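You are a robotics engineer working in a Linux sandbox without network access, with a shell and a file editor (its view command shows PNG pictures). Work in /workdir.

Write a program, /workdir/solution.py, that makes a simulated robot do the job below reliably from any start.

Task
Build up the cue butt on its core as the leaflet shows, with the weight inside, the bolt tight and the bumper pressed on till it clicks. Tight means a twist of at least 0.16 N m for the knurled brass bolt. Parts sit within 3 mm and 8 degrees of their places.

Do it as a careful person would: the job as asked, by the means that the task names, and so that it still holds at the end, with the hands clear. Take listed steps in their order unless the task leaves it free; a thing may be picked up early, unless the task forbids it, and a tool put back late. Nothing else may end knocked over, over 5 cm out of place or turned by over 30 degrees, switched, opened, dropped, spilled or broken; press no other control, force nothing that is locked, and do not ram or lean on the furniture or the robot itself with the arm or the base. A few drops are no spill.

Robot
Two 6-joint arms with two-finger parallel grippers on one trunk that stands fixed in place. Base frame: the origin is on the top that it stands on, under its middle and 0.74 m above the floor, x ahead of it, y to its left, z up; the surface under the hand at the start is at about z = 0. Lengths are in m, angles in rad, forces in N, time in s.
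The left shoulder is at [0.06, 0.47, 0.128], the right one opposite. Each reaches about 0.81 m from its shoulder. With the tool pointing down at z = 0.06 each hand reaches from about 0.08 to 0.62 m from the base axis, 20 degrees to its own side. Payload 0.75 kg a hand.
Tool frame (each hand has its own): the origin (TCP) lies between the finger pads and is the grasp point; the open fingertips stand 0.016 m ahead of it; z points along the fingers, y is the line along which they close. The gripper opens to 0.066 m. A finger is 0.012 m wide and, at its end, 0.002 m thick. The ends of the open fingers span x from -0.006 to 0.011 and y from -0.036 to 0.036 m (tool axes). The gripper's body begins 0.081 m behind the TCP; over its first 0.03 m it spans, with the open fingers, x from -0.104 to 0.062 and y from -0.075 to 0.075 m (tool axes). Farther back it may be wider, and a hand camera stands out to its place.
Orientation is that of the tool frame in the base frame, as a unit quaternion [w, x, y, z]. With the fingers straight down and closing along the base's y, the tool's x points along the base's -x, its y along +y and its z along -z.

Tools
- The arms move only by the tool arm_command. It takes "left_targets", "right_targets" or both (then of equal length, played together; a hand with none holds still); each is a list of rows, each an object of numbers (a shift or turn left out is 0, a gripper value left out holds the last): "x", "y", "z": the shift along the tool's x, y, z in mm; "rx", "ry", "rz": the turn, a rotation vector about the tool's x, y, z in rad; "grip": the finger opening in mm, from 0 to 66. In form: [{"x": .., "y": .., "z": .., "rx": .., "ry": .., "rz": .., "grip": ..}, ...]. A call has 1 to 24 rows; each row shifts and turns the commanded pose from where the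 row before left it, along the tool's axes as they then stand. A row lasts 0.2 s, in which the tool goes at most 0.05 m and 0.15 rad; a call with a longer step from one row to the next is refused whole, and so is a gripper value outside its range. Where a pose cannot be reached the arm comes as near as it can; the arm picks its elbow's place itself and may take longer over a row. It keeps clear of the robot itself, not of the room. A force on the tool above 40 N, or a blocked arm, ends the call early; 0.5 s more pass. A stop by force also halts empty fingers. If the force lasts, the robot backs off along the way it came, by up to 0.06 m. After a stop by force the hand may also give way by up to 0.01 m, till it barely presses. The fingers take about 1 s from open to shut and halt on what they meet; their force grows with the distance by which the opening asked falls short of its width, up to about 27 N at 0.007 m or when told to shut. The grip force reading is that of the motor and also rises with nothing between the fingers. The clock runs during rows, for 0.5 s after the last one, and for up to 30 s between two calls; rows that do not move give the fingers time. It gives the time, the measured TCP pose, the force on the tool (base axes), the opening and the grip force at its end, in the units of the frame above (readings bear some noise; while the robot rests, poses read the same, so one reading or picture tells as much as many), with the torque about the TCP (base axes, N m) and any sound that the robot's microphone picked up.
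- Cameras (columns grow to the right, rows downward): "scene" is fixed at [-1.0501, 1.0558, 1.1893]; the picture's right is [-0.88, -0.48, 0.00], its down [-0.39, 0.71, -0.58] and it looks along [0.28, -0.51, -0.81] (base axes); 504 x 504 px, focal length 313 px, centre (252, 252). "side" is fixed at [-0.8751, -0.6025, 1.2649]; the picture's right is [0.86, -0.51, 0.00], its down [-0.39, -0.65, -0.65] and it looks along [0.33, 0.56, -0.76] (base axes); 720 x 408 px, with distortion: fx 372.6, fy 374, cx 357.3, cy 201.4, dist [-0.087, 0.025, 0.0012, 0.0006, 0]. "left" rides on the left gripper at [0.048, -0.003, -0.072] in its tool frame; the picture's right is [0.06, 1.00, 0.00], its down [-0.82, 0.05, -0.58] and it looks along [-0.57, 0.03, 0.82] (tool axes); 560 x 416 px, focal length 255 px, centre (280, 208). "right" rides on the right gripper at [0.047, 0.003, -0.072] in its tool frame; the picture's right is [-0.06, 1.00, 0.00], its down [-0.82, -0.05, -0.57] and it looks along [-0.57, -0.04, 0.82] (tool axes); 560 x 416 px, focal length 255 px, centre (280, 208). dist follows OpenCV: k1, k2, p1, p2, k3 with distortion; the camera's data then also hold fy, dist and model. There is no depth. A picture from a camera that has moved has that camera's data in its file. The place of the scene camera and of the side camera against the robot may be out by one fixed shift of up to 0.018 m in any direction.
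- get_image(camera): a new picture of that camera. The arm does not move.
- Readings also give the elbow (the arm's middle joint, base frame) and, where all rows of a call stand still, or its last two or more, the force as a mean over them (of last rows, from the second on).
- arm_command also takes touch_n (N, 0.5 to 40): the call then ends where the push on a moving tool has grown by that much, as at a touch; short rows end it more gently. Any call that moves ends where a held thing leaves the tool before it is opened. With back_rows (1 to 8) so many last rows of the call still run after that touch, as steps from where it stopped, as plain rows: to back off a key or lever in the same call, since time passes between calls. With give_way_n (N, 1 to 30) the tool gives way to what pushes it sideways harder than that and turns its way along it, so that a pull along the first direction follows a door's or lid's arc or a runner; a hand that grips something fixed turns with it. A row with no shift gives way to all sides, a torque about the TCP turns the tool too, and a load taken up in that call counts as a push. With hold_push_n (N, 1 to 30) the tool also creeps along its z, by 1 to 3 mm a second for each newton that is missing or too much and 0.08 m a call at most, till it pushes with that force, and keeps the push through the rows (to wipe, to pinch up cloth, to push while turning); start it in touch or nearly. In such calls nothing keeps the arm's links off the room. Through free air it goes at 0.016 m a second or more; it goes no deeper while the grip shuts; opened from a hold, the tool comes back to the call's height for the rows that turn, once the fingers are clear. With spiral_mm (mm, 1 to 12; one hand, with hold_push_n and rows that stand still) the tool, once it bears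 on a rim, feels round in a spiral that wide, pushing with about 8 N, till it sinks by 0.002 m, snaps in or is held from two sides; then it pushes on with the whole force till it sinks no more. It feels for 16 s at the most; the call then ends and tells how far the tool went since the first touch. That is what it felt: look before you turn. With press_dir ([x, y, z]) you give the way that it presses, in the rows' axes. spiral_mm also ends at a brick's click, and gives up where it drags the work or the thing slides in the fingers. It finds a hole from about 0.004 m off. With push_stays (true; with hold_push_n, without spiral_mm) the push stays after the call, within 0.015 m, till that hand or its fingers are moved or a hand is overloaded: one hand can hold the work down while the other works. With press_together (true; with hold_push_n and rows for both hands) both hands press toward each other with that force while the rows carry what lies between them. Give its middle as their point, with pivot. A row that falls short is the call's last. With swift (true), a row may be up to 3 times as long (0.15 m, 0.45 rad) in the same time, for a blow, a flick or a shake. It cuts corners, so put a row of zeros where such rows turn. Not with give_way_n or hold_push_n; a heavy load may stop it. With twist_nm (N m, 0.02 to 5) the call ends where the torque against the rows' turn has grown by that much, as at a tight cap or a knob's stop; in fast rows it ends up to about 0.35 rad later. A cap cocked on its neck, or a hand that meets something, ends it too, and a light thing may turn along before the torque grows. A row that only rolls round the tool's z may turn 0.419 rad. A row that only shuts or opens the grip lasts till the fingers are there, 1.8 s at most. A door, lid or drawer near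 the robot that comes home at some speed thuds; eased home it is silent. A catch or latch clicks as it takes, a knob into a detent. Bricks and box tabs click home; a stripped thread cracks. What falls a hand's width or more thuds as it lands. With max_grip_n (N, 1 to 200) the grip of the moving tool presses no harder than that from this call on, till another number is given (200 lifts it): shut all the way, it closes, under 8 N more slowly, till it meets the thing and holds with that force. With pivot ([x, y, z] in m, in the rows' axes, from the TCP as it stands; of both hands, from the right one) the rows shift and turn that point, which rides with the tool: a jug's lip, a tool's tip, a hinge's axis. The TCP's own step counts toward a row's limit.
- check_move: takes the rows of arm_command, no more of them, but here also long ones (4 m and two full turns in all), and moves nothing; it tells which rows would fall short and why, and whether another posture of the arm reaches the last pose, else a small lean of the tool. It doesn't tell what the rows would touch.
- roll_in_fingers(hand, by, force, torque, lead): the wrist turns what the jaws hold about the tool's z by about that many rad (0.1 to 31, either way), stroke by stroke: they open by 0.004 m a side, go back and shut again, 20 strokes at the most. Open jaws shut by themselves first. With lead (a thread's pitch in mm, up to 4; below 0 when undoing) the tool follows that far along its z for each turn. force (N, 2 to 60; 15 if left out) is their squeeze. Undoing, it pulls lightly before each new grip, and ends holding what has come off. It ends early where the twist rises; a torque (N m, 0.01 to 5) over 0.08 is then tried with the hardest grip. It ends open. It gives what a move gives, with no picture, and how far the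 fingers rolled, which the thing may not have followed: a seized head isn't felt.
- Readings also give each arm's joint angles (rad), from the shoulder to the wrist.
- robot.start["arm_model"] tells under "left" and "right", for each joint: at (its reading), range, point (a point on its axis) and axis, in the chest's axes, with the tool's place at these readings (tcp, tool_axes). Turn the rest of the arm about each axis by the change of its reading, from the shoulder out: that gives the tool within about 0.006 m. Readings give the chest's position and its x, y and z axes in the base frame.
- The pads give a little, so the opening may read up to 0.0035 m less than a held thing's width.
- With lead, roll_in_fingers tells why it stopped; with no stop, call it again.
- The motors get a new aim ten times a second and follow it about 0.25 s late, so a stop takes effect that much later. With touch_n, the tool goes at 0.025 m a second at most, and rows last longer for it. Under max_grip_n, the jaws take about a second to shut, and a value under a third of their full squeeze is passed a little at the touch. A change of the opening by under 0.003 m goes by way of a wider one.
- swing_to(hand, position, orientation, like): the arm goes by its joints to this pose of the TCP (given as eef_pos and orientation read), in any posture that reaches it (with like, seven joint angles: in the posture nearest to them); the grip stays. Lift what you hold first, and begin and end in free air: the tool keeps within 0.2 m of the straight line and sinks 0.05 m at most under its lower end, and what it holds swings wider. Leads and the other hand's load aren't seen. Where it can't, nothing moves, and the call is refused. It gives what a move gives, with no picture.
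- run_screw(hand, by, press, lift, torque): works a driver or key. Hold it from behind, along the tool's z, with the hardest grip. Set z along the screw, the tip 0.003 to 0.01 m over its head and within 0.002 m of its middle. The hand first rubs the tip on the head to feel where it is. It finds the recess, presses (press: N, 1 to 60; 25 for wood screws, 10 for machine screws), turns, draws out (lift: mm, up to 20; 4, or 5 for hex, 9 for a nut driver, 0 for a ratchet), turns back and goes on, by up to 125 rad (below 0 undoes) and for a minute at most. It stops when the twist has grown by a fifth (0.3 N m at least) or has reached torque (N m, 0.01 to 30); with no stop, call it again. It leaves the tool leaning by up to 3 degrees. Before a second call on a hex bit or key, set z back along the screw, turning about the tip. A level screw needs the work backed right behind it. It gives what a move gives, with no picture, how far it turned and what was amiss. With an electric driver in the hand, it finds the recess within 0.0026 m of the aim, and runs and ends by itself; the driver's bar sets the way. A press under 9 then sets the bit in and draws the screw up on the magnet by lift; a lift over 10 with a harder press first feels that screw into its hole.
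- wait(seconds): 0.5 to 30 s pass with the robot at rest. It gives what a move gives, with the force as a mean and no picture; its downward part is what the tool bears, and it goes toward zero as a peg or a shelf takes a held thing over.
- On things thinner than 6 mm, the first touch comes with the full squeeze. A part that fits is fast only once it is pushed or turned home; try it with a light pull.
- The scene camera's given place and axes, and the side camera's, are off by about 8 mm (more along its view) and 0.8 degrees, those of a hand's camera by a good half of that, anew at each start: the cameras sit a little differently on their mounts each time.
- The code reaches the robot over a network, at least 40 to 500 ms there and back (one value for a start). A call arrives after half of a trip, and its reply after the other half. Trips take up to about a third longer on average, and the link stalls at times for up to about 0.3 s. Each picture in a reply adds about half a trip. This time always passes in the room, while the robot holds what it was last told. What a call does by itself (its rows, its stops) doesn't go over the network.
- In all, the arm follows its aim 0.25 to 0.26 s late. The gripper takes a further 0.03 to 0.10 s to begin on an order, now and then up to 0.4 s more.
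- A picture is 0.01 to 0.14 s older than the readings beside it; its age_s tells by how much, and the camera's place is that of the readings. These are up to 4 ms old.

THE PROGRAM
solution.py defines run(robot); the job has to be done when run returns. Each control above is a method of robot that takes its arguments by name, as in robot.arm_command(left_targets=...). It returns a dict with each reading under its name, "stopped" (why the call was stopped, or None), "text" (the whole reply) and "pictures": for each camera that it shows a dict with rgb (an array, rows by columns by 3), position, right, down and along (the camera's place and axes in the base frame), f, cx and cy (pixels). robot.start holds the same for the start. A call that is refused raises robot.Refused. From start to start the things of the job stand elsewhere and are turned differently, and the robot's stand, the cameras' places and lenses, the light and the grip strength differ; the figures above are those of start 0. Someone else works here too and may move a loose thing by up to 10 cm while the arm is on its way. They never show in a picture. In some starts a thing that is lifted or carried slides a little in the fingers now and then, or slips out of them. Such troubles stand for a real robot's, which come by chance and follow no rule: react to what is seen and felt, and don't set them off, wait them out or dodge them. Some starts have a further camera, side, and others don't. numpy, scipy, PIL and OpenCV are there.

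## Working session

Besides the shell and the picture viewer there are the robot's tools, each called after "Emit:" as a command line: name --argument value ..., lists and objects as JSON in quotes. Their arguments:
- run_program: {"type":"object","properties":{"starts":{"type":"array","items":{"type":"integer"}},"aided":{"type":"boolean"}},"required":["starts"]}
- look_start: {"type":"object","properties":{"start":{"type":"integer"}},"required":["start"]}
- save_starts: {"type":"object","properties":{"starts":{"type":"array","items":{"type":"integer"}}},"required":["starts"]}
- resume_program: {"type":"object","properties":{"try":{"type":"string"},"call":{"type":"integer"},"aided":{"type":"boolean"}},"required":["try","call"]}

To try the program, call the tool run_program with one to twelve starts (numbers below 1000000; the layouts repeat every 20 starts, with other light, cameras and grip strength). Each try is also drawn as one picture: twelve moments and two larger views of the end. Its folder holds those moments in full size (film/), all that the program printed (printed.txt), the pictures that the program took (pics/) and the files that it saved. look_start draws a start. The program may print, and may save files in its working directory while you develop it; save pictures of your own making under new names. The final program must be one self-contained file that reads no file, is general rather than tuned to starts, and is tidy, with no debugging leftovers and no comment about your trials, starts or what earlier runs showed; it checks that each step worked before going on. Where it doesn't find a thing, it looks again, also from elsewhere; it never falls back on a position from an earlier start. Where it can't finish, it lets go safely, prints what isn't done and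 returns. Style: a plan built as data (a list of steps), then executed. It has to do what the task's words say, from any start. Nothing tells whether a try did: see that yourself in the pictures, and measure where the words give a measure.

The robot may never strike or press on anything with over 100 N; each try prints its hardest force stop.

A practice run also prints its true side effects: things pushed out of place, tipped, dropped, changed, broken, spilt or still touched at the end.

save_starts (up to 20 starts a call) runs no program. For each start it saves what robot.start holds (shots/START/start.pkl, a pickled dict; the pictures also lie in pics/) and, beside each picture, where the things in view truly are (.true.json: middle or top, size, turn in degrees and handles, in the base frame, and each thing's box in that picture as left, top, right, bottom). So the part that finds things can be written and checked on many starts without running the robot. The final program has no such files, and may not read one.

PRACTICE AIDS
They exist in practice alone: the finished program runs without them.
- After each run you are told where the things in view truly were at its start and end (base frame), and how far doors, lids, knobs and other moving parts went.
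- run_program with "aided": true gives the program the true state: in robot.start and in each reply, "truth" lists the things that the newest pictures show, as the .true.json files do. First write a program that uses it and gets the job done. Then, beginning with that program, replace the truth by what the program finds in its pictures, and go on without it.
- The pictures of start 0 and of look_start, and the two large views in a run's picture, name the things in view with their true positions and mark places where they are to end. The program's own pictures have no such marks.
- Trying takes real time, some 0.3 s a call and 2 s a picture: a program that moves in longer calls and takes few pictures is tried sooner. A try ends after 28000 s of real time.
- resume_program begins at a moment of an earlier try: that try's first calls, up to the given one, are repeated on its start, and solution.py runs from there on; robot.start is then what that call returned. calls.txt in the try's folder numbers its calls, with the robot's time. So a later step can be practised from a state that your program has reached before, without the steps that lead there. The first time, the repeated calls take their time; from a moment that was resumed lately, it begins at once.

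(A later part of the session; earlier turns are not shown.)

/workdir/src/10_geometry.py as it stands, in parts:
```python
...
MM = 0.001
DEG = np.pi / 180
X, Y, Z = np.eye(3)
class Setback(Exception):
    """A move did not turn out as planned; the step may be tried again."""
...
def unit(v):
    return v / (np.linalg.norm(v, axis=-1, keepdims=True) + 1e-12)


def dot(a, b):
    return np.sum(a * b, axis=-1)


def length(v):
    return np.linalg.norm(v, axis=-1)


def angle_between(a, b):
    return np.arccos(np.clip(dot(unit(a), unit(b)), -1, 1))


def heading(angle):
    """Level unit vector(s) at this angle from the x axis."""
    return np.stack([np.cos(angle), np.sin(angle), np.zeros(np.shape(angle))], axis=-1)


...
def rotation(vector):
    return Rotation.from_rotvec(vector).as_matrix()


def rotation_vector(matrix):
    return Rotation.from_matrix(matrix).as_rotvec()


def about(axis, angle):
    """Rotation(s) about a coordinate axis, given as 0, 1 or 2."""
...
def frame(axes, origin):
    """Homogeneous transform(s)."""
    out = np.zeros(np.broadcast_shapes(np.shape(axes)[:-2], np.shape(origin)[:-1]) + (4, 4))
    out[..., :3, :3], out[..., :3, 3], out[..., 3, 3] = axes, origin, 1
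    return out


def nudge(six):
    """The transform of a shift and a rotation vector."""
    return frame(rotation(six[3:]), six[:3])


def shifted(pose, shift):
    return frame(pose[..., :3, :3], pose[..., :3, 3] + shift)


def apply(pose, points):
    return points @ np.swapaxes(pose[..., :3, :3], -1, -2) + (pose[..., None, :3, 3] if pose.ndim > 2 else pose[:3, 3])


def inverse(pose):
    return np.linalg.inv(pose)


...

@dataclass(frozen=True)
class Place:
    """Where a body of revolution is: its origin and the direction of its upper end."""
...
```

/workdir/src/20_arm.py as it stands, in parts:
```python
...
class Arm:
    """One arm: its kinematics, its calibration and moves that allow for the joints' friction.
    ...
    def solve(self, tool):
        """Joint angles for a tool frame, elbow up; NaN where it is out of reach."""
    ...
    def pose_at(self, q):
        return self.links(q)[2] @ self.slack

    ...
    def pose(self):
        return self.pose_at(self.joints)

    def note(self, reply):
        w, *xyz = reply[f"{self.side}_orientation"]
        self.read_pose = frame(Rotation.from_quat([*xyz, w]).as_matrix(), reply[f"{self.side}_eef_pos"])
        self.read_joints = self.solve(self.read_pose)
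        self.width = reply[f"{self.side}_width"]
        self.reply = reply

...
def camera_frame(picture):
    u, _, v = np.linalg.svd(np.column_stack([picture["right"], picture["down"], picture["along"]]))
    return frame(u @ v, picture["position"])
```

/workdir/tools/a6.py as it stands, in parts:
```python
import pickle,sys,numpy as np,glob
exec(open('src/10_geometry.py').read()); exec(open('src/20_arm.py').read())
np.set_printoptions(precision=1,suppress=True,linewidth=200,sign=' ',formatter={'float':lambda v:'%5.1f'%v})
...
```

Emit:
run_program --starts '[2,22]' --aided true

```text
start 2: the program ran to its end; ended at 136 s after 71 calls; force stops 0; side effects: none; picture: runs/008_start2/film.png
truly, at the start (base frame, m): butt core holder middle [0.303, 0.04, 0.092], turned -90.0 degrees; black ring middle [0.268, 0.155, 0.02], turned -90.0 degrees; checked ring middle [0.268, 0.218, 0.021], turned -90.0 degrees; black ring middle [0.333, 0.155, 0.02], turned -90.0 degrees; brown burl sleeve middle [0.338, 0.379, 0.025], turned -156.0 degrees; black ring middle [0.268, -0.075, 0.02], turned -90.0 degrees; checked ring middle [0.268, -0.138, 0.021], turned -90.0 degrees; black ring middle [0.333, -0.075, 0.02], turned -90.0 degrees; red ring middle [0.333, 0.218, 0.02], turned -90.0 degrees; white butt cap middle [0.407, 0.011, 0.019], turned -1.0 degrees; steel balance weight middle [0.421, 0.235, 0.02], turned 113.0 degrees; knurled brass bolt middle [0.391, -0.241, 0.013], turned -85.0 degrees; rubber bumper middle [0.161, 0.07, 0.009], turned 70.0 degrees; blue ring middle [0.288, 0.281, 0.02], turned -90.0 degrees; cue butt board middle [0.318, 0.04, 0.013], turned -90.0 degrees; cue butt leaflet middle [0.604, 0.026, 0.133],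 turned -84.0 degrees
truly, at the end (base frame, m): butt core holder middle [0.303, 0.04, 0.092], turned -90.0 degrees; black ring middle [0.268, 0.155, 0.02], turned -90.0 degrees; checked ring middle [0.268, 0.218, 0.021], turned -90.0 degrees; black ring middle [0.333, 0.155, 0.02], turned -90.0 degrees; brown burl sleeve middle [0.338, 0.379, 0.025], turned -156.0 degrees; black ring middle [0.268, -0.075, 0.02], turned -90.0 degrees; checked ring middle [0.268, -0.138, 0.021], turned -90.0 degrees; black ring middle [0.333, -0.075, 0.02], turned -90.0 degrees; red ring middle [0.333, 0.218, 0.02], turned -90.0 degrees; white butt cap middle [0.407, 0.011, 0.019], turned -1.0 degrees; steel balance weight middle [0.421, 0.235, 0.02], turned 113.0 degrees; knurled brass bolt middle [0.391, -0.241, 0.013], turned -85.0 degrees; rubber bumper middle [0.161, 0.07, 0.009], turned 70.0 degrees; cue butt board middle [0.318, 0.04, 0.013], turned -90.0 degrees; blue ring middle [0.288, 0.281, 0.02], turned -90.0 degrees; cue butt leaflet middle [0.604, 0.026, 0.133], turned -84.0 degrees
all sd [0.45 0.23 0.65] diff [0.57 0.4  0.83] first [ 0.44  0.27 -0.19] creep [0.1  0.   0.57]
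allslow sd [0.31 0.22 0.69] diff [0.38 0.33 0.97] first [0.72 0.13 0.23] creep [0.1  0.1  0.48]
wrist sd [0.37 0.48 0.37] diff [0.56 0.5  0.15] first [ 1.38 -0.73  0.95] creep [0.1  0.07 0.1 ]
wristbig sd [0.34 0.33 0.34] diff [0.49 0.46 0.2 ] first [0.41 0.12 0.56] creep [0.05 0.03 0.1 ]
waistpitch sd [0.47 0.54 0.24] diff [0.51 0.99 0.24] first [0.6  0.11 0.73] creep [0.1  0.02 0.08]
wall 141 cpu 1 calls 71 sim 136.3

start 22: the program ran to its end; ended at 147 s after 71 calls; force stops 0; side effects: none; picture: runs/008_start22/film.png
truly, at the start (base frame, m): butt core holder middle [0.303, 0.04, 0.092], turned -90.0 degrees; black ring middle [0.268, 0.155, 0.02], turned -90.0 degrees; checked ring middle [0.268, 0.218, 0.021], turned -90.0 degrees; black ring middle [0.333, 0.155, 0.02], turned -90.0 degrees; brown burl sleeve middle [0.338, 0.379, 0.025], turned -156.0 degrees; black ring middle [0.268, -0.075, 0.02], turned -90.0 degrees; checked ring middle [0.268, -0.138, 0.021], turned -90.0 degrees; black ring middle [0.333, -0.075, 0.02], turned -90.0 degrees; red ring middle [0.333, 0.218, 0.02], turned -90.0 degrees; white butt cap middle [0.407, 0.011, 0.019], turned -1.0 degrees; steel balance weight middle [0.421, 0.235, 0.02], turned 113.0 degrees; knurled brass bolt middle [0.391, -0.241, 0.013], turned -85.0 degrees; rubber bumper middle [0.161, 0.07, 0.009], turned 70.0 degrees; blue ring middle [0.288, 0.281, 0.02], turned -90.0 degrees; cue butt board middle [0.318, 0.04, 0.013], turned -90.0 degrees; cue butt leaflet middle [0.604, 0.026, 0.133], turned -84.0 degrees
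truly, at the end (base frame, m): butt core holder middle [0.303, 0.04, 0.092], turned -90.0 degrees; black ring middle [0.268, 0.155, 0.02], turned -90.0 degrees; checked ring middle [0.268, 0.218, 0.021], turned -90.0 degrees; black ring middle [0.333, 0.155, 0.02], turned -90.0 degrees; brown burl sleeve middle [0.338, 0.379, 0.025], turned -156.0 degrees; black ring middle [0.268, -0.075, 0.02], turned -90.0 degrees; checked ring middle [0.268, -0.138, 0.021], turned -90.0 degrees; black ring middle [0.333, -0.075, 0.02], turned -90.0 degrees; red ring middle [0.333, 0.218, 0.02], turned -90.0 degrees; white butt cap middle [0.407, 0.011, 0.019], turned -1.0 degrees; steel balance weight middle [0.421, 0.235, 0.02], turned 113.0 degrees; knurled brass bolt middle [0.391, -0.241, 0.013], turned -85.0 degrees; rubber bumper middle [0.161, 0.07, 0.009], turned 70.0 degrees; cue butt board middle [0.318, 0.04, 0.013], turned -90.0 degrees; blue ring middle [0.288, 0.281, 0.02], turned -90.0 degrees; cue butt leaflet middle [0.604, 0.026, 0.133], turned -84.0 degrees
all sd [1.14 0.7  0.86] diff [1.09 1.06 0.77] first [-1.19 -0.3  -0.8 ] creep [0.18 0.05 0.32]
allslow sd [0.37 0.37 0.68] diff [0.6  0.65 1.14] first [ 0.43 -1.23 -0.46] creep [0.13 0.02 0.43]
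wrist sd [0.59 0.54 0.53] diff [0.92 0.54 0.17] first [ 1.75 -0.21  2.11] creep [0.02 0.03 0.2 ]
wristbig sd [0.28 0.74 0.48] diff [0.44 1.12 0.32] first [-0.36  0.83  0.47] creep [0.05 0.07 0.13]
waistpitch sd [0.64 0.42 0.45] diff [0.68 0.67 0.41] first [-0.09  0.32  0.38] creep [0.1  0.17 0.13]
wall 146 cpu 1 calls 71 sim 146.5
```

```bash
cd /workdir; cat tools/cal.py tools/fing.py; python - <<'E'
import cv2,glob,numpy as np
ims=[]
for s in (0,1,3,4,5,6,7,8,9):
    f=sorted(glob.glob(f'runs/006_start{s}/pics/*_left.png')); f=[x for x in f if '000_' not in x]
    im=cv2.imread(f[6]); cv2.putText(im,str(s),(5,20),0,.7,(0,0,255),2); ims.append(im)
cv2.imwrite('v/a.png',np.vstack([np.hstack(ims[i:i+3]) for i in(0,3,6)]))
E
```

```text
import pickle,numpy as np,sys,cv2
from scipy.optimize import least_squares
np.set_printoptions(precision=2,suppress=True,linewidth=200)
sys.path.insert(0,'/workdir/dev'); from explib import *
class V:
    def __init__(s,p):
        s.rgb=p['rgb']; s.img=cv2.GaussianBlur(p['rgb'].astype(np.float32),(0,0),.6)
        U,_,W=np.linalg.svd(np.column_stack([p['right'],p['down'],p['along']])); s.R=U@W; s.t=np.array(p['position']); s.f=p['f']; s.c=np.array([p['cx'],p['cy']])-.5
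        s.R0,s.t0=s.R.copy(),s.t.copy()
        d=cv2.morphologyEx((s.img.max(2)<62).astype(np.uint8),cv2.MORPH_OPEN,np.ones((9,9)))
        n,l=cv2.connectedComponents(d); ids=set(l[-1])|set(l[200:,0])|set(l[200:,-1]); ids.discard(0)
        s.mask=cv2.dilate(np.isin(l,list(ids)).astype(np.uint8),np.ones((13,13)))
    def pr(s,P,R=None,t=None):
        q=(P-(s.t if t is None else t))@(s.R if R is None else R); return q[...,:2]/np.maximum(q[...,2:],1e-3)*s.f+s.c
def circ(c,r,n=48):
    a=np.arange(n)*2*np.pi/n; u=np.stack([np.cos(a),np.sin(a),0*a],1); return c+r*u,np.stack([-u[:,1],u[:,0],0*a],1),u
def edges(v,P,T,reach):
    p=v.pr(P); t=v.pr(P+T*1e-4)-p; t/=np.linalg.norm(t,axis=1)[:,None]+1e-12; n=np.stack([t[:,1],-t[:,0]],1)
    s=np.arange(-reach-1,reach+1.01,.5)
    acc=0
    for k in(-1,0,1):
        q=(p[:,None]+s[None,:,None]*n[:,None]+k*t[:,None]).astype(np.float32)
        acc=acc+cv2.remap(v.img,q[...,0],q[...,1],cv2.INTER_LINEAR,borderMode=cv2.BORDER_REPLICATE)/3
    g=np.linalg.norm(acc[:,2:]-acc[:,:-2],axis=2); s=s[1:-1]
    pk=(g[:,1:-1]>=g[:,:-2])&(g[:,1:-1]>g[:,2:]); sc=np.where(pk,np.sqrt(g[:,1:-1])*np.exp(-.5*(s[1:-1]/reach)**2),0); i=sc.argmax(1)+1; r=np.arange(len(P))
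    a,b,c=g[r,i-1],g[r,i],g[r,i+1]; off=s[i]+.25*(a-c)/np.minimum(a-2*b+c,-1e-6)
    H,W=v.mask.shape; pi=np.round(p).astype(int); ins=(pi[:,0]>3)&(pi[:,0]<W-4)&(pi[:,1]>3)&(pi[:,1]<H-4)
    ok_=ins&(b>8)&(sc.max(1)>0); ok_[ins]&=v.mask[pi[ins,1],pi[ins,0]]==0
    return p+off[:,None]*n,n,ok_
def board_model(truth,eye):
    P=[];T=[]
    b=[o for o in truth if 'board' in o['name']][0]; Rb=rv([0,0,np.radians(b['yaw']+90)]); c=np.array(b['centre'])*[1,1,0]
    for (x,y,h) in RINGS:
        cc=c+Rb@[x,y,0]
        for z in (0.017+h,):
            p,t,u=circ(cc+[0,0,z],.015,24); far=np.einsum('ij,ij->i',u,eye-p)<0
            p[~far,2]=0.017; P.append(p);T.append(t)
    cs=np.array([[-.095,-.27],[.095,-.27],[.095,.27],[-.095,.27]])
    for i in range(4):
        a,d=cs[i],cs[(i+1)%4]-cs[i]; k=np.linspace(.03,.97,40)[:,None]
        p=c+np.c_[a+k*d,np.full(40,.009)]@Rb.T; t=np.tile(Rb@np.r_[d/np.linalg.norm(d),0],(40,1)); P.append(p);T.append(t)
    return np.vstack(P),np.vstack(T)
RINGS=[(-.05,.115,.005),(-.05,-.115,.005),(.015,.115,.005),(.015,-.115,.005),(-.05,.178,.008),(-.05,-.178,.008),(.015,.178,.005),(-.03,.241,.005)]
def fitcam(v,truth):
    P,T=board_model(truth,v.t)
    # coarse: image rotation search
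    gx=cv2.Sobel(v.img,cv2.CV_32F,1,0);gy=cv2.Sobel(v.img,cv2.CV_32F,0,1); G=np.sqrt(np.sqrt((gx**2+gy**2).sum(2)))*(v.mask==0); G=cv2.GaussianBlur(G,(0,0),1.5); G-=cv2.GaussianBlur(G,(0,0),6)
    best=(-1e9,)
    for a in np.arange(-.12,.121,.012):
      for b in np.arange(-.12,.121,.012):
        for c in np.arange(-.09,.091,.03):
            R=v.R0@rv([a,b,c]); p=v.pr(P,R).astype(np.float32); s=cv2.remap(G,p[:,:1],p[:,1:],cv2.INTER_LINEAR).sum()
            if s>best[0]: best=(s,R)
    v.R=best[1]
    for reach in(8,6,5,4,3,2,2,1.5):
        P,T=board_model(truth,v.t); e,n,o=edges(v,P,T,reach)
        f=lambda x:np.r_[np.einsum('ij,ij->i',v.pr(P[o],rv(x[:3])@v.R,v.t+x[3:])-e[o],n[o]),(v.t+x[3:]-v.t0)/.05]
        r=least_squares(f,np.zeros(6),loss='cauchy',f_scale=reach/5); v.R=rv(r.x[:3])@v.R; v.t=v.t+r.x[3:]
    return o.sum(),np.median(abs(r.fun)),P
if __name__=='__main__':
    out=[];ims=[]
    for run in sys.argv[1:]:
      L=pickle.load(open(f'{run}/log.pkl','rb')); truth=L[0]['res']['truth']
      for i,e in enumerate([e for e in L if e['kind']=='pic']):
        if e['tag'] not in (None,'core','board','red','checked','black'): continue
        v=V(e['res']['pictures'][e['cam']]); n,m,P=fitcam(v,truth); h=e['cam']
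        tcp=np.array(e['last'][h+'_eef_pos']); dR=v.R@v.R0.T; Rt=q2R(e['last'][h+'_orientation'])
        print(i,h,e['tag'],n,round(m,2),'rot',np.degrees(lg(dR)),'rot_tool',np.degrees(Rt.T@lg(dR)),'dcam',(v.t-v.t0)*1e3,'dtcp',(v.t+dR@(tcp-v.t0)-tcp)*1e3,np.array(e['last'][h+'_joint angles'])[[0,1,3,4,5,6]])
        out.append(dict(run=run,i=i,h=h,tag=e['tag'],n=n,m=m,v=v,last=e['last']))
    pickle.dump([{**o,'v':o['v'].__dict__} for o in out],open('v/cal.pkl','wb'))
import sys; sys.path.insert(0,'/workdir/tools')
from cal import *
obs=[]  # (view in tool frame, width, camid)
def add(p,last,h,cid):
    v=V(p); R=q2R(last[h+'_orientation']); t=np.array(last[h+'_eef_pos']); v.R=R.T@v.R; v.t=R.T@(v.t-t); v.mask[:]=0; obs.append((v,last[h+'_width'],cid))
for s in range(20):
    st=pickle.load(open(f'shots/{s}/start.pkl','rb'))
    for k,h in enumerate(('left','right')): add(st['pictures'][h],st,h,2*s+k)
L=[e for e in pickle.load(open('runs/004_start2/log.pkl','rb')) if e['kind']=='pic']
for i in(16,17,18):
    add(L[i]['res']['pictures']['left'],L[i]['last'],'left',4); obs[-1][0].R=obs[4][0].R; obs[-1][0].t=obs[4][0].t
print(np.array([o[0].t for o in obs[:40:2]]).T*1e3)
def model(x,w):
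    A=x[0:3];B=x[3:6];C=np.r_[x[6:8],-.008];D=np.r_[x[8:10],-.008];E=np.r_[x[10:13]]
    P=[];T=[]
    for s in(-1,1):
        for a,b,n in((E,C,12),(A,B,8),(B,D,12)):
            k=np.linspace(.15,.85,n)[:,None] if n==8 else np.linspace(.12,1,n)[:,None]
            P.append(((a+k*(b-a))+[0,w/2,0])*[1,s,1]); T.append(np.tile((b-a)*[1,s,1]/np.linalg.norm(b-a),(n,1)))
    return np.vstack(P),np.vstack(T)
x=np.array([.0055,0,.016,-.005,0,.016,.012,.012,-.009,.001,.0055,.001,.016]); M=np.zeros((40,6))
def cam(v,m): return v.R@rv(m[3:]),v.t+m[:3]
def ed(v,m,P,T,reach):
    R,t=v.R,v.t; v.R,v.t=cam(v,m); r=edges(v,P,T,reach); v.R,v.t=R,t; return r
# coarse
for v,w,c in obs[:40]:
    P,T=model(x,w); dark=cv2.GaussianBlur((v.img.max(2)<60).astype(np.float32),(0,0),1); best=(-1e9,)
    Q=P+np.where(P[:,1:2]>0,1,-1)*np.array([0,.0012,0])*np.r_[[[-1]]*12,[[1]]*20,[[-1]]*12,[[1]]*20]*-1*-1
    gx=cv2.Sobel(dark,cv2.CV_32F,1,0);gy=cv2.Sobel(dark,cv2.CV_32F,0,1);G=cv2.GaussianBlur(np.hypot(gx,gy),(0,0),1.5)
    for d in np.mgrid[-8:9,-8:9,-10:11:2].reshape(3,-1).T*.001:
        p=v.pr(P,t=v.t+d).astype(np.float32); s=cv2.remap(G,p[:,:1],p[:,1:],cv2.INTER_LINEAR).sum()
        if s>best[0]: best=(s,d)
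    M[c,:3]=best[1]
for it,reach in enumerate((6,5,4,3,3,2,2,1.5)):
    E=[ed(v,M[c],*model(x,w),reach) for v,w,c in obs]
    def f(y):
        m=y[13:].reshape(40,6); cache={}
        return np.concatenate([np.einsum('ij,ij->i',v.pr(cache.setdefault(w,model(y,w)[0]) if w not in cache else cache[w],*cam(v,m[c]))-e,n)*o*(3 if i>=40 else 1) for i,((v,w,c),(e,n,o)) in enumerate(zip(obs,E))]+[(m/[.003,.003,.003,.005,.005,.005]).ravel()*.3,(y[:13]-x)/.01])
    r=least_squares(f,np.r_[x,M.ravel()],loss='soft_l1',f_scale=.3,x_scale=.001,max_nfev=6); x=r.x[:13]; M=r.x[13:].reshape(40,6)
    print(x*1e3,np.median(abs(r.fun)))
print(M.mean(0)*1e3,M.std(0)*1e3,M[4]*1e3,M[5]*1e3)
print(np.median(r.fun[:64*43].reshape(43,64),0))
```

View /workdir/v/a.png

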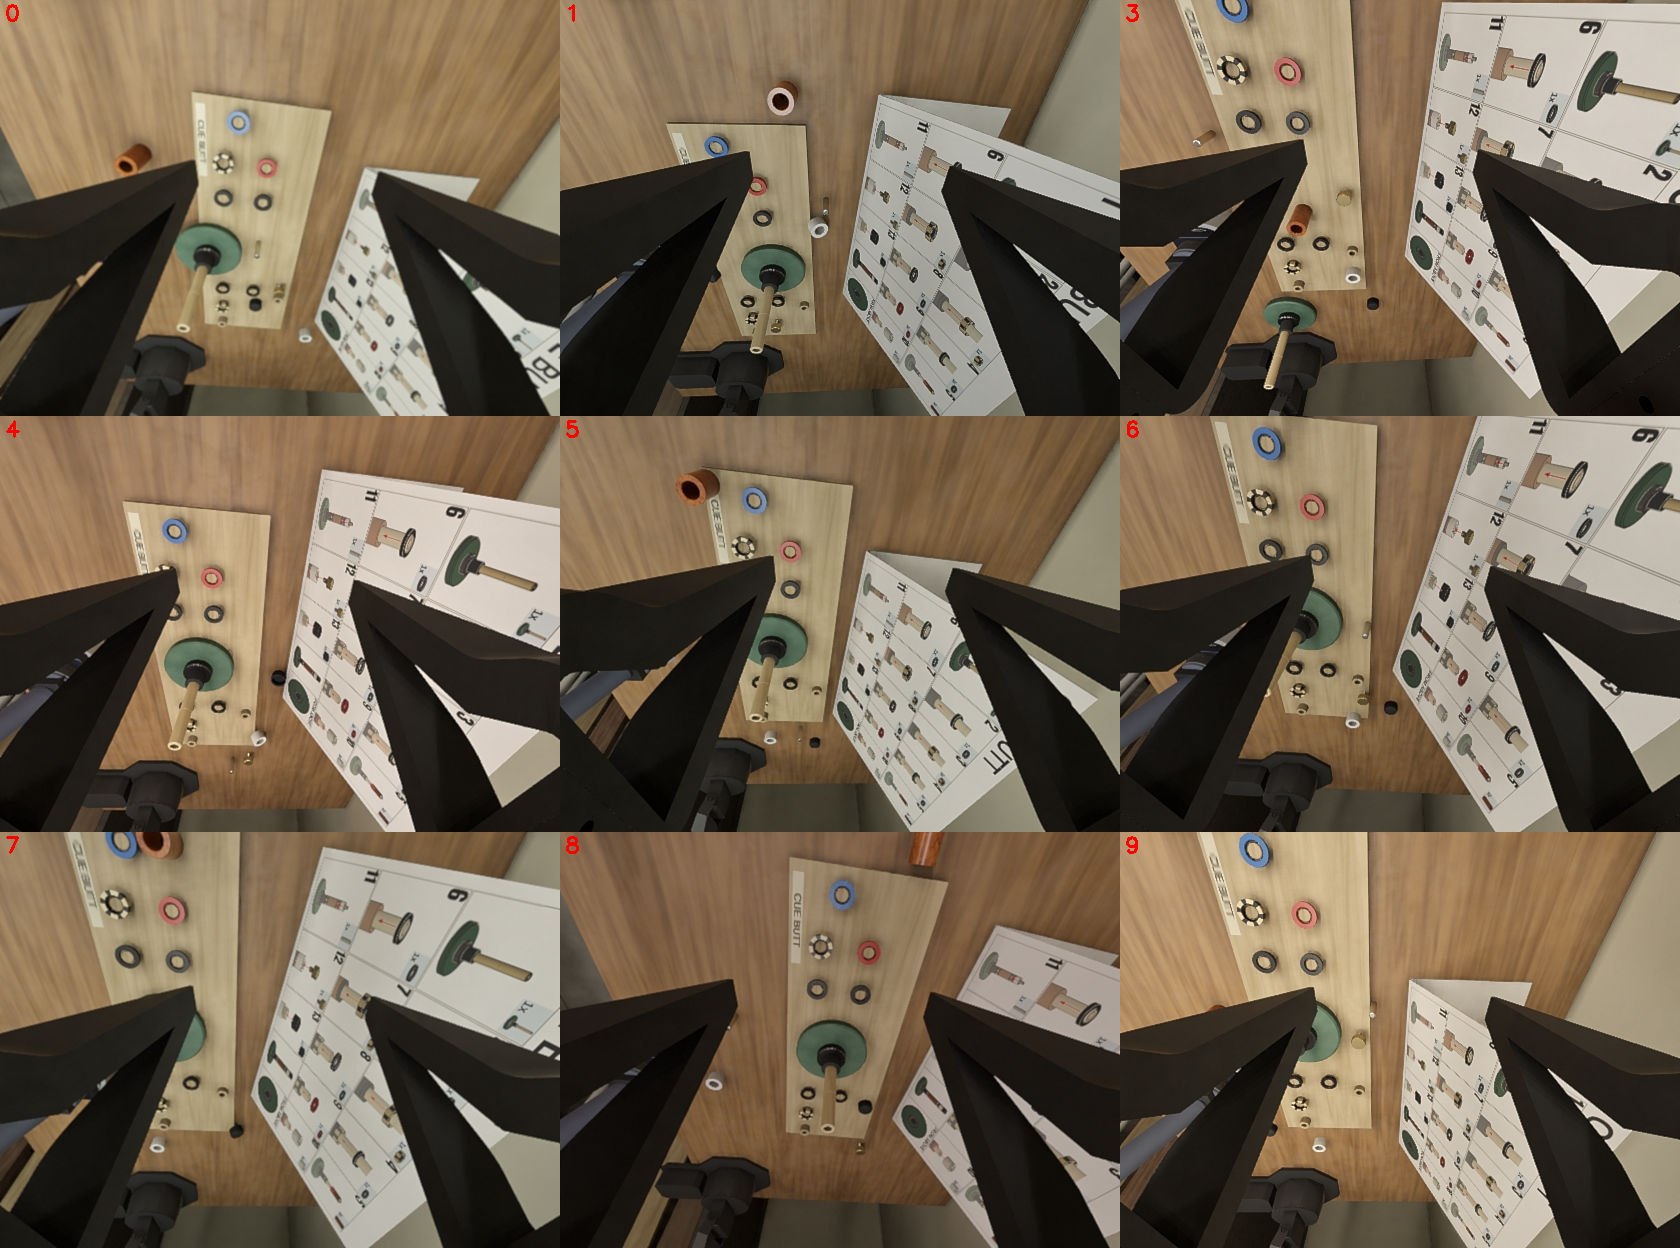

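```bash
cd /workdir; python - <<'E'
import pickle,glob,json,numpy as np
for s in range(20):
    st=pickle.load(open(f'shots/{s}/start.pkl','rb'))
    print(s,[(c,p['f'],p['cx'],p['cy'],p['rgb'].shape[:2],'dist' in p) for c,p in st['pictures'].items() if c in('left','right')][:1],len(st['pictures']),st['chest position'],end='; ')
l=pickle.load(open('runs/008_start22/log.pkl','rb')); print(l[0]['res']['pictures']['left'].keys(), l[0]['res']['pictures']['left']['f']); print(l[0]['res']['truth'][:2]); print(l[0]['res'].keys())
for s in (1,5):
    l=pickle.load(open(f'runs/006_start{s}/log.pkl','rb')); d={}
    for e in l:
        for o in e['res'].get('truth',[]): d[o['name']]=o
    print(s,d['knurled brass bolt'])
E
```

```text
0 [('right', 254.7, 280.0, 208.0, (416, 560), False)] 4 [-0.0001, 0.0, 0.128]; 1 [('right', 254.7, 280.0, 208.0, (416, 560), False)] 4 [0.0002, -0.0, 0.1281]; 2 [('right', 254.7, 280.0, 208.0, (416, 560), False)] 4 [-0.0002, -0.0002, 0.128]; 3 [('right', 254.7, 280.0, 208.0, (416, 560), False)] 4 [-0.0001, 0.0, 0.128]; 4 [('right', 254.7, 280.0, 208.0, (416, 560), False)] 4 [-0.0001, -0.0002, 0.1279]; 5 [('right', 254.7, 280.0, 208.0, (416, 560), False)] 4 [0.0, 0.0001, 0.1281]; 6 [('right', 254.7, 280.0, 208.0, (416, 560), False)] 4 [-0.0001, 0.0002, 0.128]; 7 [('right', 254.7, 280.0, 208.0, (416, 560), False)] 4 [0.0001, -0.0, 0.1278]; 8 [('right', 254.7, 280.0, 208.0, (416, 560), False)] 4 [-0.0, 0.0002, 0.1281]; 9 [('right', 254.7, 280.0, 208.0, (416, 560), False)] 4 [-0.0001, -0.0002, 0.1279]; 10 [('right', 254.7, 280.0, 208.0, (416, 560), False)] 4 [-0.0001, -0.0001, 0.1281]; 11 [('right', 254.7, 280.0, 208.0, (416, 560), False)] 4 [-0.0, 0.0001, 0.128]; 12 [('right', 254.7, 280.0, 208.0, (416, 560), False)] 4 [0.0, -0.0, 0.128]; 13 [('right',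 254.7, 280.0, 208.0, (416, 560), False)] 4 [0.0, 0.0001, 0.1281]; 14 [('right', 254.7, 280.0, 208.0, (416, 560), False)] 4 [0.0001, -0.0, 0.128]; 15 [('right', 254.7, 280.0, 208.0, (416, 560), False)] 4 [-0.0, -0.0, 0.128]; 16 [('right', 254.7, 280.0, 208.0, (416, 560), False)] 4 [-0.0001, 0.0002, 0.1278]; 17 [('right', 254.7, 280.0, 208.0, (416, 560), False)] 4 [-0.0001, -0.0001, 0.1281]; 18 [('right', 254.7, 280.0, 208.0, (416, 560), False)] 4 [-0.0, 0.0001, 0.128]; 19 [('right', 254.7, 280.0, 208.0, (416, 560), False)] 4 [0.0, -0.0002, 0.1279]; dict_keys(['position', 'right', 'down', 'along', 'f', 'cx', 'cy', 'age_s']) 254.7
[{'name': 'butt core holder', 'centre': [0.303, 0.04, 0.092], 'size': [0.124, 0.124, 0.165], 'yaw': -90.0, 'tilt': 0, 'foot_top_z': [0.009, 0.174]}, {'name': 'black ring', 'centre': [0.268, 0.155, 0.02], 'size': [0.03, 0.03, 0.005], 'yaw': -90.0, 'tilt': 0, 'foot_top_z': [0.017, 0.022]}]
dict_keys(['stopped', 'text', 'time_s', 'left_eef_pos', 'left_orientation', 'left_ft_force', 'left_torque', 'left_width', 'left_gripper_force', 'left_joint angles', 'left_elbow', 'right_eef_pos', 'right_orientation', 'right_ft_force', 'right_torque', 'right_width', 'right_gripper_force', 'right_joint angles', 'right_elbow', 'chest position', 'chest axes', 'truth', 'pictures', 'arm_model'])
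1 {'name': 'knurled brass bolt', 'centre': [0.171, -0.263, 0.022], 'size': [0.024, 0.024, 0.026], 'yaw': -158.0, 'tilt': 0, 'foot_top_z': [0.009, 0.035]}
5 {'name': 'knurled brass bolt', 'centre': [0.1, -0.136, 0.013], 'size': [0.024, 0.024, 0.026], 'yaw': 178.0, 'tilt': 0, 'foot_top_z': [0.0, 0.026]}
```

```bash
cd /workdir; python - <<'E'
import cv2,glob,numpy as np
ims=[]
for s,i in ((8,6),(8,11),(3,6),(3,11)):
    f=sorted(glob.glob(f'runs/006_start{s}/pics/*_left.png')); f=[x for x in f if '000_' not in x]
    im=cv2.imread(f[i]); ims.append(((im/255.)**.55*255).astype(np.uint8))
cv2.imwrite('v/a.png',np.vstack([np.hstack(ims[i:i+2]) for i in(0,2)]))
E
```

```text
(no output)
```

View /workdir/v/a.png

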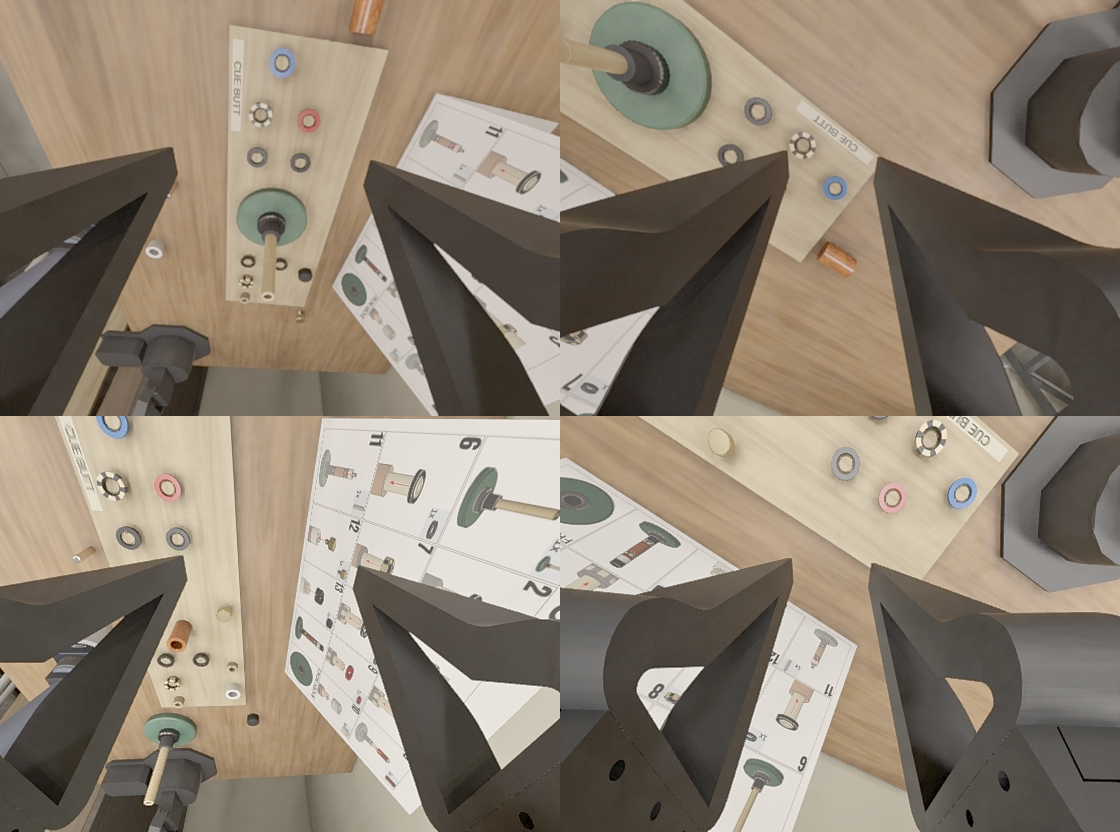

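```bash
cd /workdir; python - <<'E'
import re
s=open('src/10_geometry.py').read()
s=s[:s.index('@dataclass(frozen=True)\nclass Place')]+'''@dataclass(frozen=True, eq=False)
class Place:
    """Where a body of revolution is: the middle of its foot and the direction of its upper end."""

    foot: np.ndarray
    axis: np.ndarray = field(default_factory=Z.copy)

    def moved(self, pose):
        return Place(apply(pose, self.foot), pose[:3, :3] @ self.axis)

    def point(self, height):
        return self.foot + height * self.axis

    def raised(self, height):
        return Place(self.point(height), self.axis)

    @property
    def tilt(self):
        return angle_between(self.axis, Z)
'''
open('src/10_geometry.py','w').write(s)
E
cat > src/30_view.py <<'E'


# ------------------------------------------------------------------------------------- pictures

# Edges of one finger that the hand's camera sees, from the tip back; y counts from the pad outward.
FINGER_EDGES = MM * np.array(
    [
        [[7.71, 1.57, 15.92], [12.67, 12.46, -8.8]],  # the outer edge on the camera's side
        [[6.94, 0.0, 16.08], [-2.09, -0.12, 15.83]],  # the tip
        [[-2.09, -0.12, 15.83], [-11.06, 2.4, -8.8]],  # the inner edge on the far side
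    ]
)


def finger_edges(width):
    """Ends of those edges for both fingers, in the tool's frame."""
    return np.array([(FINGER_EDGES + Y * width / 2) * [1, side, 1] for side in (1, -1)])


def along_edges(ends, count):
    """Points and tangents along straight edges, given by their ends."""
    ends = np.reshape(ends, (-1, 1, 2, 3))
    span = ends[:, :, 1] - ends[:, :, 0]
    points = ends[:, :, 0] + np.linspace(0.1, 0.9, count)[:, None] * span
    return points.reshape(-1, 3), np.broadcast_to(unit(span), points.shape).reshape(-1, 3)


def sample(image, pixels):
    """Values of an image at these (column, row) places."""
    flat = np.reshape(pixels, (-1, 2)).astype(np.float32)
    padded = np.resize(flat, (len(flat) // 1024 + 1, 1024, 2)) if len(flat) else np.zeros((1, 1, 2), np.float32)
    values = cv2.remap(image, padded, None, cv2.INTER_LINEAR, borderMode=cv2.BORDER_REPLICATE)
    return values.reshape(-1, *image.shape[2:])[: len(flat)].reshape(np.shape(pixels)[:-1] + image.shape[2:])


class View:
    """A picture from a hand's camera, with the hand's place at that moment."""

    def __init__(self, arm, picture):
        self.arm, self.width = arm, arm.width
        self.rgb = cv2.GaussianBlur(picture["rgb"].astype(np.float32), (0, 0), 0.6)
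        self.focal = picture["f"]
        self.middle = np.array([picture["cx"], picture["cy"]]) - 0.5
        self.read_joints = arm.solve(camera_frame(picture) @ inverse(arm.given_mount))
        self.refresh()

    def refresh(self):
        """Apply the arm's present calibration, and mark what the fingers leave clear."""
        self.hand = self.arm.pose_at(self.read_joints + self.arm.offset)
        self.camera = self.hand @ self.arm.mount
        self.eye = self.camera[:3, 3]
        covered = np.zeros(self.rgb.shape[:2], np.uint8)
        for outer, tip, inner in self.project(finger_edges(self.width), self.arm.mount):
            knuckle = outer[0] + 100 * unit(outer[1] - outer[0])
            side = np.array([900 * np.sign(knuckle[0] - outer[0, 0]), 0])
            root = inner[0] + 600 * unit(inner[1] - inner[0])
            corners = [outer[0], tip[0], tip[1], root, root + side, knuckle + side, knuckle]
            cv2.fillPoly(covered, [np.round(corners).astype(np.int32)], 1)
        covered[[0, -1]] = covered[:, [0, -1]] = 1
        self.clear = 1 - cv2.dilate(covered, np.ones((7, 7))).astype(np.float32)

    def project(self, points, camera=None):
        camera = self.camera if camera is None else camera
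        local = (points - camera[:3, 3]) @ camera[:3, :3]
        return self.focal * local[..., :2] / np.maximum(local[..., 2:], 1e-4) + self.middle

    def shows(self, points):
        return sample(self.clear, self.project(points)) > 0.5

    def on_level(self, pixels, height):
        """Where the rays through these pixels meet a level plane."""
        flat = (pixels - self.middle) / self.focal
        rays = np.concatenate([flat, np.ones_like(flat[..., :1])], axis=-1) @ self.camera[:3, :3].T
        return self.eye + rays * (height - self.eye[2]) / np.minimum(rays[..., 2:], -1e-3)

    def normals(self, points, tangents, camera=None):
        along = unit(self.project(points + 1e-4 * tangents, camera) - self.project(points, camera))
        return along[..., ::-1] * [1, -1]

    def find_edges(self, points, tangents, reach, camera=None):
        """For each point of an outline: the picture's nearest good edge, its normal and its contrast."""
        pixels, normals = self.project(points, camera), self.normals(points, tangents, camera)
        steps = np.arange(-reach - 1, reach + 1.01, 0.5)
        lines = pixels[:, None] + steps[:, None] * normals[:, None]
        sideways = (normals[:, ::-1] * [1, -1])[:, None]
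        strip = sample(self.rgb, np.array([lines - sideways, lines, lines + sideways])).mean(axis=0)
        slope = length(strip[:, 2:] - strip[:, :-2])
        before, here, after = slope[:, :-2], slope[:, 1:-1], slope[:, 2:]
        merit = np.sqrt(here) * ((here >= before) & (here > after)) * np.exp(-0.5 * (steps[2:-2] / reach) ** 2)
        best = np.arange(len(points)), merit.argmax(axis=1)
        bend = np.minimum(before[best] - 2 * here[best] + after[best], -1e-6)
        offsets = steps[2:-2][best[1]] + np.clip(0.25 * (before[best] - after[best]) / bend, -0.25, 0.25)
        return pixels + offsets[:, None] * normals, normals, here[best] * (merit[best] > 0)


def trust(contrast):
    """How much an edge of this contrast counts, from 0 to 1."""
    return np.clip((contrast - 4) / 10, 0, 1)
E
cat > src/40_calibrate.py <<'E'


# ---------------------------------------------------------------------------------- calibration

BOARD_HALF = np.array([0.095, 0.27])
BOARD_TOP, PEDESTAL_TOP = 9 * MM, 17 * MM
RING_RADIUS = 15 * MM
DARK, BLUISH, REDDISH = np.array([[-0.33, -0.33, -0.33], [-1, 0, 1], [1.5, -1.5, 0]])  # of log colours
# The rings as they are laid out on the board: x and y from its middle, thickness, what marks them out.
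BOARD_RINGS = [
    (-0.050, 0.115, 5 * MM, DARK),
    (-0.050, -0.115, 5 * MM, DARK),
    (0.015, 0.115, 5 * MM, DARK),
    (0.015, -0.115, 5 * MM, DARK),
    (-0.050, 0.178, 8 * MM, DARK),
    (-0.050, -0.178, 8 * MM, DARK),
    (0.015, 0.178, 5 * MM, REDDISH),
    (-0.030, 0.241, 5 * MM, BLUISH),
]
RING_MIDDLES = np.array([(x, y, PEDESTAL_TOP + thickness / 2) for x, y, thickness, _ in BOARD_RINGS])


def level_frame(x, y, yaw):
    return frame(about(2, yaw), np.stack([x, y, np.zeros(np.shape(x))], axis=-1))


def calibrate_mount(view):
    """Find where the camera sits against the fingers, from their outline in a picture."""
    arm = view.arm
    points, tangents = along_edges(finger_edges(view.width), 12)
    dark = cv2.GaussianBlur(np.clip((75 - view.rgb.max(axis=2)) / 30, 0, 1), (0, 0), 1)
    rim = cv2.GaussianBlur(np.hypot(*np.gradient(dark)), (0, 0), 1.5)
    shifts = MM * np.mgrid[-12:13, -12:13, -14:15:2].reshape(3, -1).T
    score = sample(rim, view.project(points - shifts[:, None], arm.given_mount)).sum(axis=1)
    values = np.r_[shifts[score.argmax()], np.zeros(3)]
    spread = np.repeat([0.02, 0.01], 3)

    def mount(values):
        return shifted(frame(rotation(values[3:]) @ arm.given_mount[:3, :3], arm.given_mount[:3, 3]), values[:3])

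    for reach in (5, 3, 2, 1.5):
        found, normals, contrast = view.find_edges(points, tangents, reach, mount(values))

        def misses(v):
            return np.r_[dot(view.project(points, mount(v)) - found, normals) * trust(contrast), v / spread]

        result = least_squares(misses, values, loss="soft_l1", f_scale=0.3, x_scale=MM)
        values = result.x
    arm.mount = mount(values)
    return np.mean((np.abs(result.fun[:-6]) < 0.6) * trust(contrast))


def spot_rings(view):
    """Match the board's pattern of rings to a picture: ring numbers, their pixels, the board's place."""
    cell, corner, shape = 2.5 * MM, np.array([-0.15, -0.55]), (300, 440)
    ground = np.dstack([*(np.indices(shape) * cell + corner[:, None, None]), np.full(shape, RING_MIDDLES[0, 2])])
    colours = np.log(sample(view.rgb, view.project(ground)) + 10)
    usable = cv2.erode(np.float32(view.shows(ground) & (length(ground - view.eye) < 0.62)), np.ones((17, 17)))
    radius = cell * np.hypot(*np.mgrid[-10:11, -10:11])
    band, rest = np.abs(radius - 12.5 * MM) < 3 * MM, np.abs(radius - 22 * MM) < 3 * MM
    stands_out = cv2.filter2D(colours, -1, band / band.sum() - rest / rest.sum()) * usable[..., None]
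    likeness = [np.float32(stands_out @ mark) for *_, mark in BOARD_RINGS]
    boards = np.mgrid[0.05:0.45:0.005, -0.25:0.25:0.005, -0.3:0.31:0.05].reshape(3, -1)
    cells = (apply(level_frame(*boards), RING_MIDDLES)[..., :2] - corner) / cell
    lenient = [cv2.blur(cv2.dilate(np.clip(like, 0, 0.45), np.ones((5, 5))), (5, 5)) for like in likeness]
    best = sum(sample(like, cells[:, k, ::-1]) for k, like in enumerate(lenient)).argmax()
    numbers, pixels = [], []
    for k, like in enumerate(likeness):
        near = like * (length(np.moveaxis(np.indices(shape), 0, -1) - cells[best, k]) < 7)
        if near.max() > 0.2:
            numbers.append(k)
            pixels.append(view.project(ground[np.unravel_index(near.argmax(), shape)]))
    return numbers, np.array(pixels), boards[:, best]


def board_outline(eye):
    """Points and tangents of the board's and its rings' outlines, in the board's frame."""
    corners = np.c_[BOARD_HALF * [[-1, -1], [1, -1], [1, 1], [-1, 1]], np.full(4, BOARD_TOP)]
    parts = [along_edges(np.stack([corners, np.roll(corners, 1, axis=0)], axis=1), 30)]
    outward = heading(np.arange(20) * np.pi / 10)
    for x, y, thickness, _ in BOARD_RINGS:
        points = np.array([x, y, PEDESTAL_TOP]) + RING_RADIUS * outward
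        points[:, 2] += thickness * (dot(outward, eye - points) < 0)
        parts.append((points, np.cross(Z, outward)))
    return map(np.vstack, zip(*parts))


def calibrate(arms, views):
    """Find the arms' joint offsets and the board's frame from pictures of the board."""
    spotted = [(view, *spot_rings(view)) for view in views]
    spotted = [entry for entry in spotted if len(entry[1]) >= 3]
    if any(sum(entry[0].arm is arm for entry in spotted) < 2 for arm in arms):
        raise Setback("the board was not seen well enough")
    values = np.r_[np.median([entry[3] for entry in spotted], axis=0), np.zeros(12 * len(arms))]
    spread = np.tile(np.r_[np.array([2, 1.5, 1.5, 4, 2, 3]) * DEG, [1.5 * MM] * 3, [0.5 * DEG] * 3], len(arms))

    def cameras(values):
        """Each picture's camera in the board's frame."""
        for arm, own in zip(arms, values[3:].reshape(-1, 12)):
            arm.offset, arm.slack = own[:6], nudge(own[6:])
        to_board = inverse(level_frame(*values[:3]))
        return {view: to_board @ view.arm.pose_at(view.read_joints + view.arm.offset) @ view.arm.mount for view in views}

    def adjust(values, misses, scale):
        def total(v):
            return np.concatenate([*misses(cameras(v)), v[3:] / spread * scale / 2])

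        def soften(squares):
            """Cauchy's loss for the pictures, plain squares for the prior."""
            plain = np.arange(len(squares)) >= len(squares) - len(spread)
            fall = np.where(plain, 1, 1 / (1 + squares))
            return np.array([np.where(plain, squares, np.log1p(squares)), fall, 0 * fall])

        return least_squares(total, values, loss=soften, f_scale=scale, x_scale=0.01, max_nfev=12).x

    def ring_misses(at):
        return [(view.project(RING_MIDDLES[k], at[view]) - pixels).ravel() for view, k, pixels, _ in spotted]

    for scale in (12, 5, 2):
        values = adjust(values, ring_misses, scale)
    for reach in (5, 3, 2.5):
        edges = []
        for view, camera in cameras(values).items():
            points, tangents = board_outline(camera[:3, 3])
            found, normals, contrast = view.find_edges(points, tangents, reach, camera)
            weights = trust(contrast) * sample(view.clear, view.project(points, camera))
            edges.append((view, points, found, normals * weights[:, None] * 0.4))
        values = adjust(values, lambda at: [dot(v.project(p, at[v]) - f, n) for v, p, f, n in edges], reach / 8)
    fitted = np.concatenate([length(miss.reshape(-1, 2)) for miss in ring_misses(cameras(values))])
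    for view in views:
        view.refresh()
    if np.median(fitted) > 2.5:
        raise Setback("the pictures of the board do not agree")
    return level_frame(*values[:3])
E
cat > tools/lib.py <<'E'
import pickle,sys,glob,time,os
import numpy as np
for f in sorted(glob.glob('/workdir/src/*.py')): exec(compile(open(f).read(),f,'exec'))
np.set_printoptions(precision=2,suppress=True,linewidth=200)
def load(d):
    log=pickle.load(open(d+'/log.pkl','rb'))
    def rgb(n,c): return cv2.imread(f'{d}/pics/{n:03d}_{c}.png')[...,::-1].copy()
    class R: start=log[0]['res']
    arms={s:Arm(R,s) for s in('left','right')}; views=[]; truth={}
    for e in log:
        r=e['res']
        if 'left_width' in r:
            for a in arms.values(): a.note(r)
        for o in r.get('truth',[]):
            if not any(length(np.subtract(o['centre'],p['centre']))<.004 for p in truth.setdefault(o['name'],[])): truth[o['name']].append(o)
        for c,p in (r.get('pictures') or {}).items():
            if c in arms:
                v=View(arms[c],{**p,'rgb':rgb(e.get('n',0),c)}); v.tag=e.get('tag'); v.n=e.get('n',0); v.truth=r.get('truth'); views.append(v)
    return log,list(arms.values()),views,truth
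def tile(ims,n,f='v/a.png'):
    h=max(i.shape[0] for i in ims); w=max(i.shape[1] for i in ims)
    ims=[np.pad(i,((0,h-i.shape[0]),(0,w-i.shape[1]),(0,0))) for i in ims]
    ims=ims+[0*ims[0]]*(-len(ims)%n); cv2.imwrite('/workdir/'+f,np.clip(np.vstack([np.hstack(ims[i:i+n]) for i in range(0,len(ims),n)])[...,::-1],0,255).astype(np.uint8))
def dots(im,px,c=(0,255,0),k=1,o=0):
    for p in np.reshape(px,(-1,2)):
        p=np.round((p-o+.5)*k-.5).astype(int)
        if 0<=p[0]<im.shape[1] and 0<=p[1]<im.shape[0]: im[p[1],p[0]]=c
    return im
E
cat > tools/t1.py <<'E'
from lib import *
for s in sys.argv[1:]:
    log,arms,views,truth=load(f'runs/006_start{s}'); t=time.time()
    q=[]
    for a in arms:
        vs=[v for v in views if v.arm is a]; M=[]
        for v in vs[:-1:3]: q.append(calibrate_mount(v)); M.append(a.mount[:3,3])
        calibrate_mount(vs[0]); print(s,a.side,'mount',(a.mount-a.given_mount)[:3,3]/MM,'sd',np.std(M,0)/MM,np.round(q[-4:],2),end=' | ')
    for v in views: v.refresh()
    B=calibrate(arms,views); b=truth['cue butt board'][0]
    print('\n  board err',(B[:2,3]-b['centre'][:2])/MM,round(np.arctan2(B[1,0],B[0,0])/DEG-b['yaw']-90,2),round(time.time()-t,1),'s')
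    for a in arms:
        E=[]
        for v in [v for v in views if v.arm is a]:
            cam=inverse(B)@v.camera; x=np.zeros(6); G=inverse(B)@v.hand
            for reach in(3,2,1.5):
                c=G@nudge(x)@a.mount; P,T=board_outline(c[:3,3]); f,n,k=v.find_edges(P,T,reach,c); w=trust(k)*sample(v.clear,v.project(P,c))
                r=least_squares(lambda y:np.r_[dot(v.project(P,G@nudge(y)@a.mount)-f,n)*w,y/np.repeat([.01,.02],3)],x,loss='cauchy',f_scale=.4,x_scale=MM); x=r.x
            if w.sum()>90: E.append(x)
        E=np.array(E); print('  ',a.offset/DEG,a.slack[:3,3]/MM,rotation_vector(a.slack[:3,:3])/DEG,len(E),'rms',np.sqrt((E[:,:3]**2).mean(0))/MM,np.sqrt((E[:,3:]**2).mean(0))/DEG)
E
python tools/t1.py 0 1 3 4 5 6 7 8 9 10
```

```text
[ WARN:0@0.939] global loadsave.cpp:275 findDecoder imread_('runs/006_start0/pics/006_left.png'): can't open/read file: check file path/integrity
Traceback (most recent call last):
  File "/workdir/tools/t1.py", line 3, in <module>
    log,arms,views,truth=load(f'runs/006_start{s}'); t=time.time()
                         ~~~~^^^^^^^^^^^^^^^^^^^^^^
  File "/workdir/tools/lib.py", line 18, in load
    v=View(arms[c],{**p,'rgb':rgb(e.get('n',0),c)}); v.tag=e.get('tag'); v.n=e.get('n',0); v.truth=r.get('truth'); views.append(v)
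                              ~~~^^^^^^^^^^^^^^^^
  File "/workdir/tools/lib.py", line 7, in rgb
    def rgb(n,c): return cv2.imread(f'{d}/pics/{n:03d}_{c}.png')[...,::-1].copy()
                         ~~~~~~~~~~~~~~~~~~~~~~~~~~~~~~~~~~~~~~~^^^^^^^^^^
TypeError: 'NoneType' object is not subscriptable
```

```bash
cd /workdir; ls runs/006_start0/pics | grep png | tr '\n' ' '; head -12 runs/006_start0/calls.txt; python - <<'E'
import pickle
l=pickle.load(open('runs/006_start0/log.pkl','rb')); print([(e.get('n'),e['kind'][:3]) for e in l[:14]])
E
```

```text
000_left.png 000_right.png 000_scene.png 000_side.png 007_left.png 015_left.png 017_left.png 019_left.png 022_left.png 030_left.png 032_left.png 035_left.png 037_left.png 040_left.png 042_left.png 045_left.png 050_right.png 058_right.png 060_right.png 062_right.png 065_right.png 073_right.png 075_right.png 078_right.png 080_right.png 083_right.png 085_right.png 088_right.png 1 0.9 s arm_command
2 2.0 s arm_command
3 2.9 s arm_command
4 4.8 s arm_command
5 5.9 s arm_command
6 6.1 s get_image
7 8.2 s arm_command
8 9.1 s arm_command
9 10.0 s arm_command
10 10.9 s arm_command
11 12.0 s arm_command
12 12.9 s arm_command
[(None, 'sta'), (1, 'arm'), (2, 'arm'), (3, 'arm'), (4, 'arm'), (5, 'arm'), (6, 'get'), (7, 'arm'), (8, 'arm'), (9, 'arm'), (10, 'arm'), (11, 'arm'), (12, 'arm'), (13, 'get')]
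```

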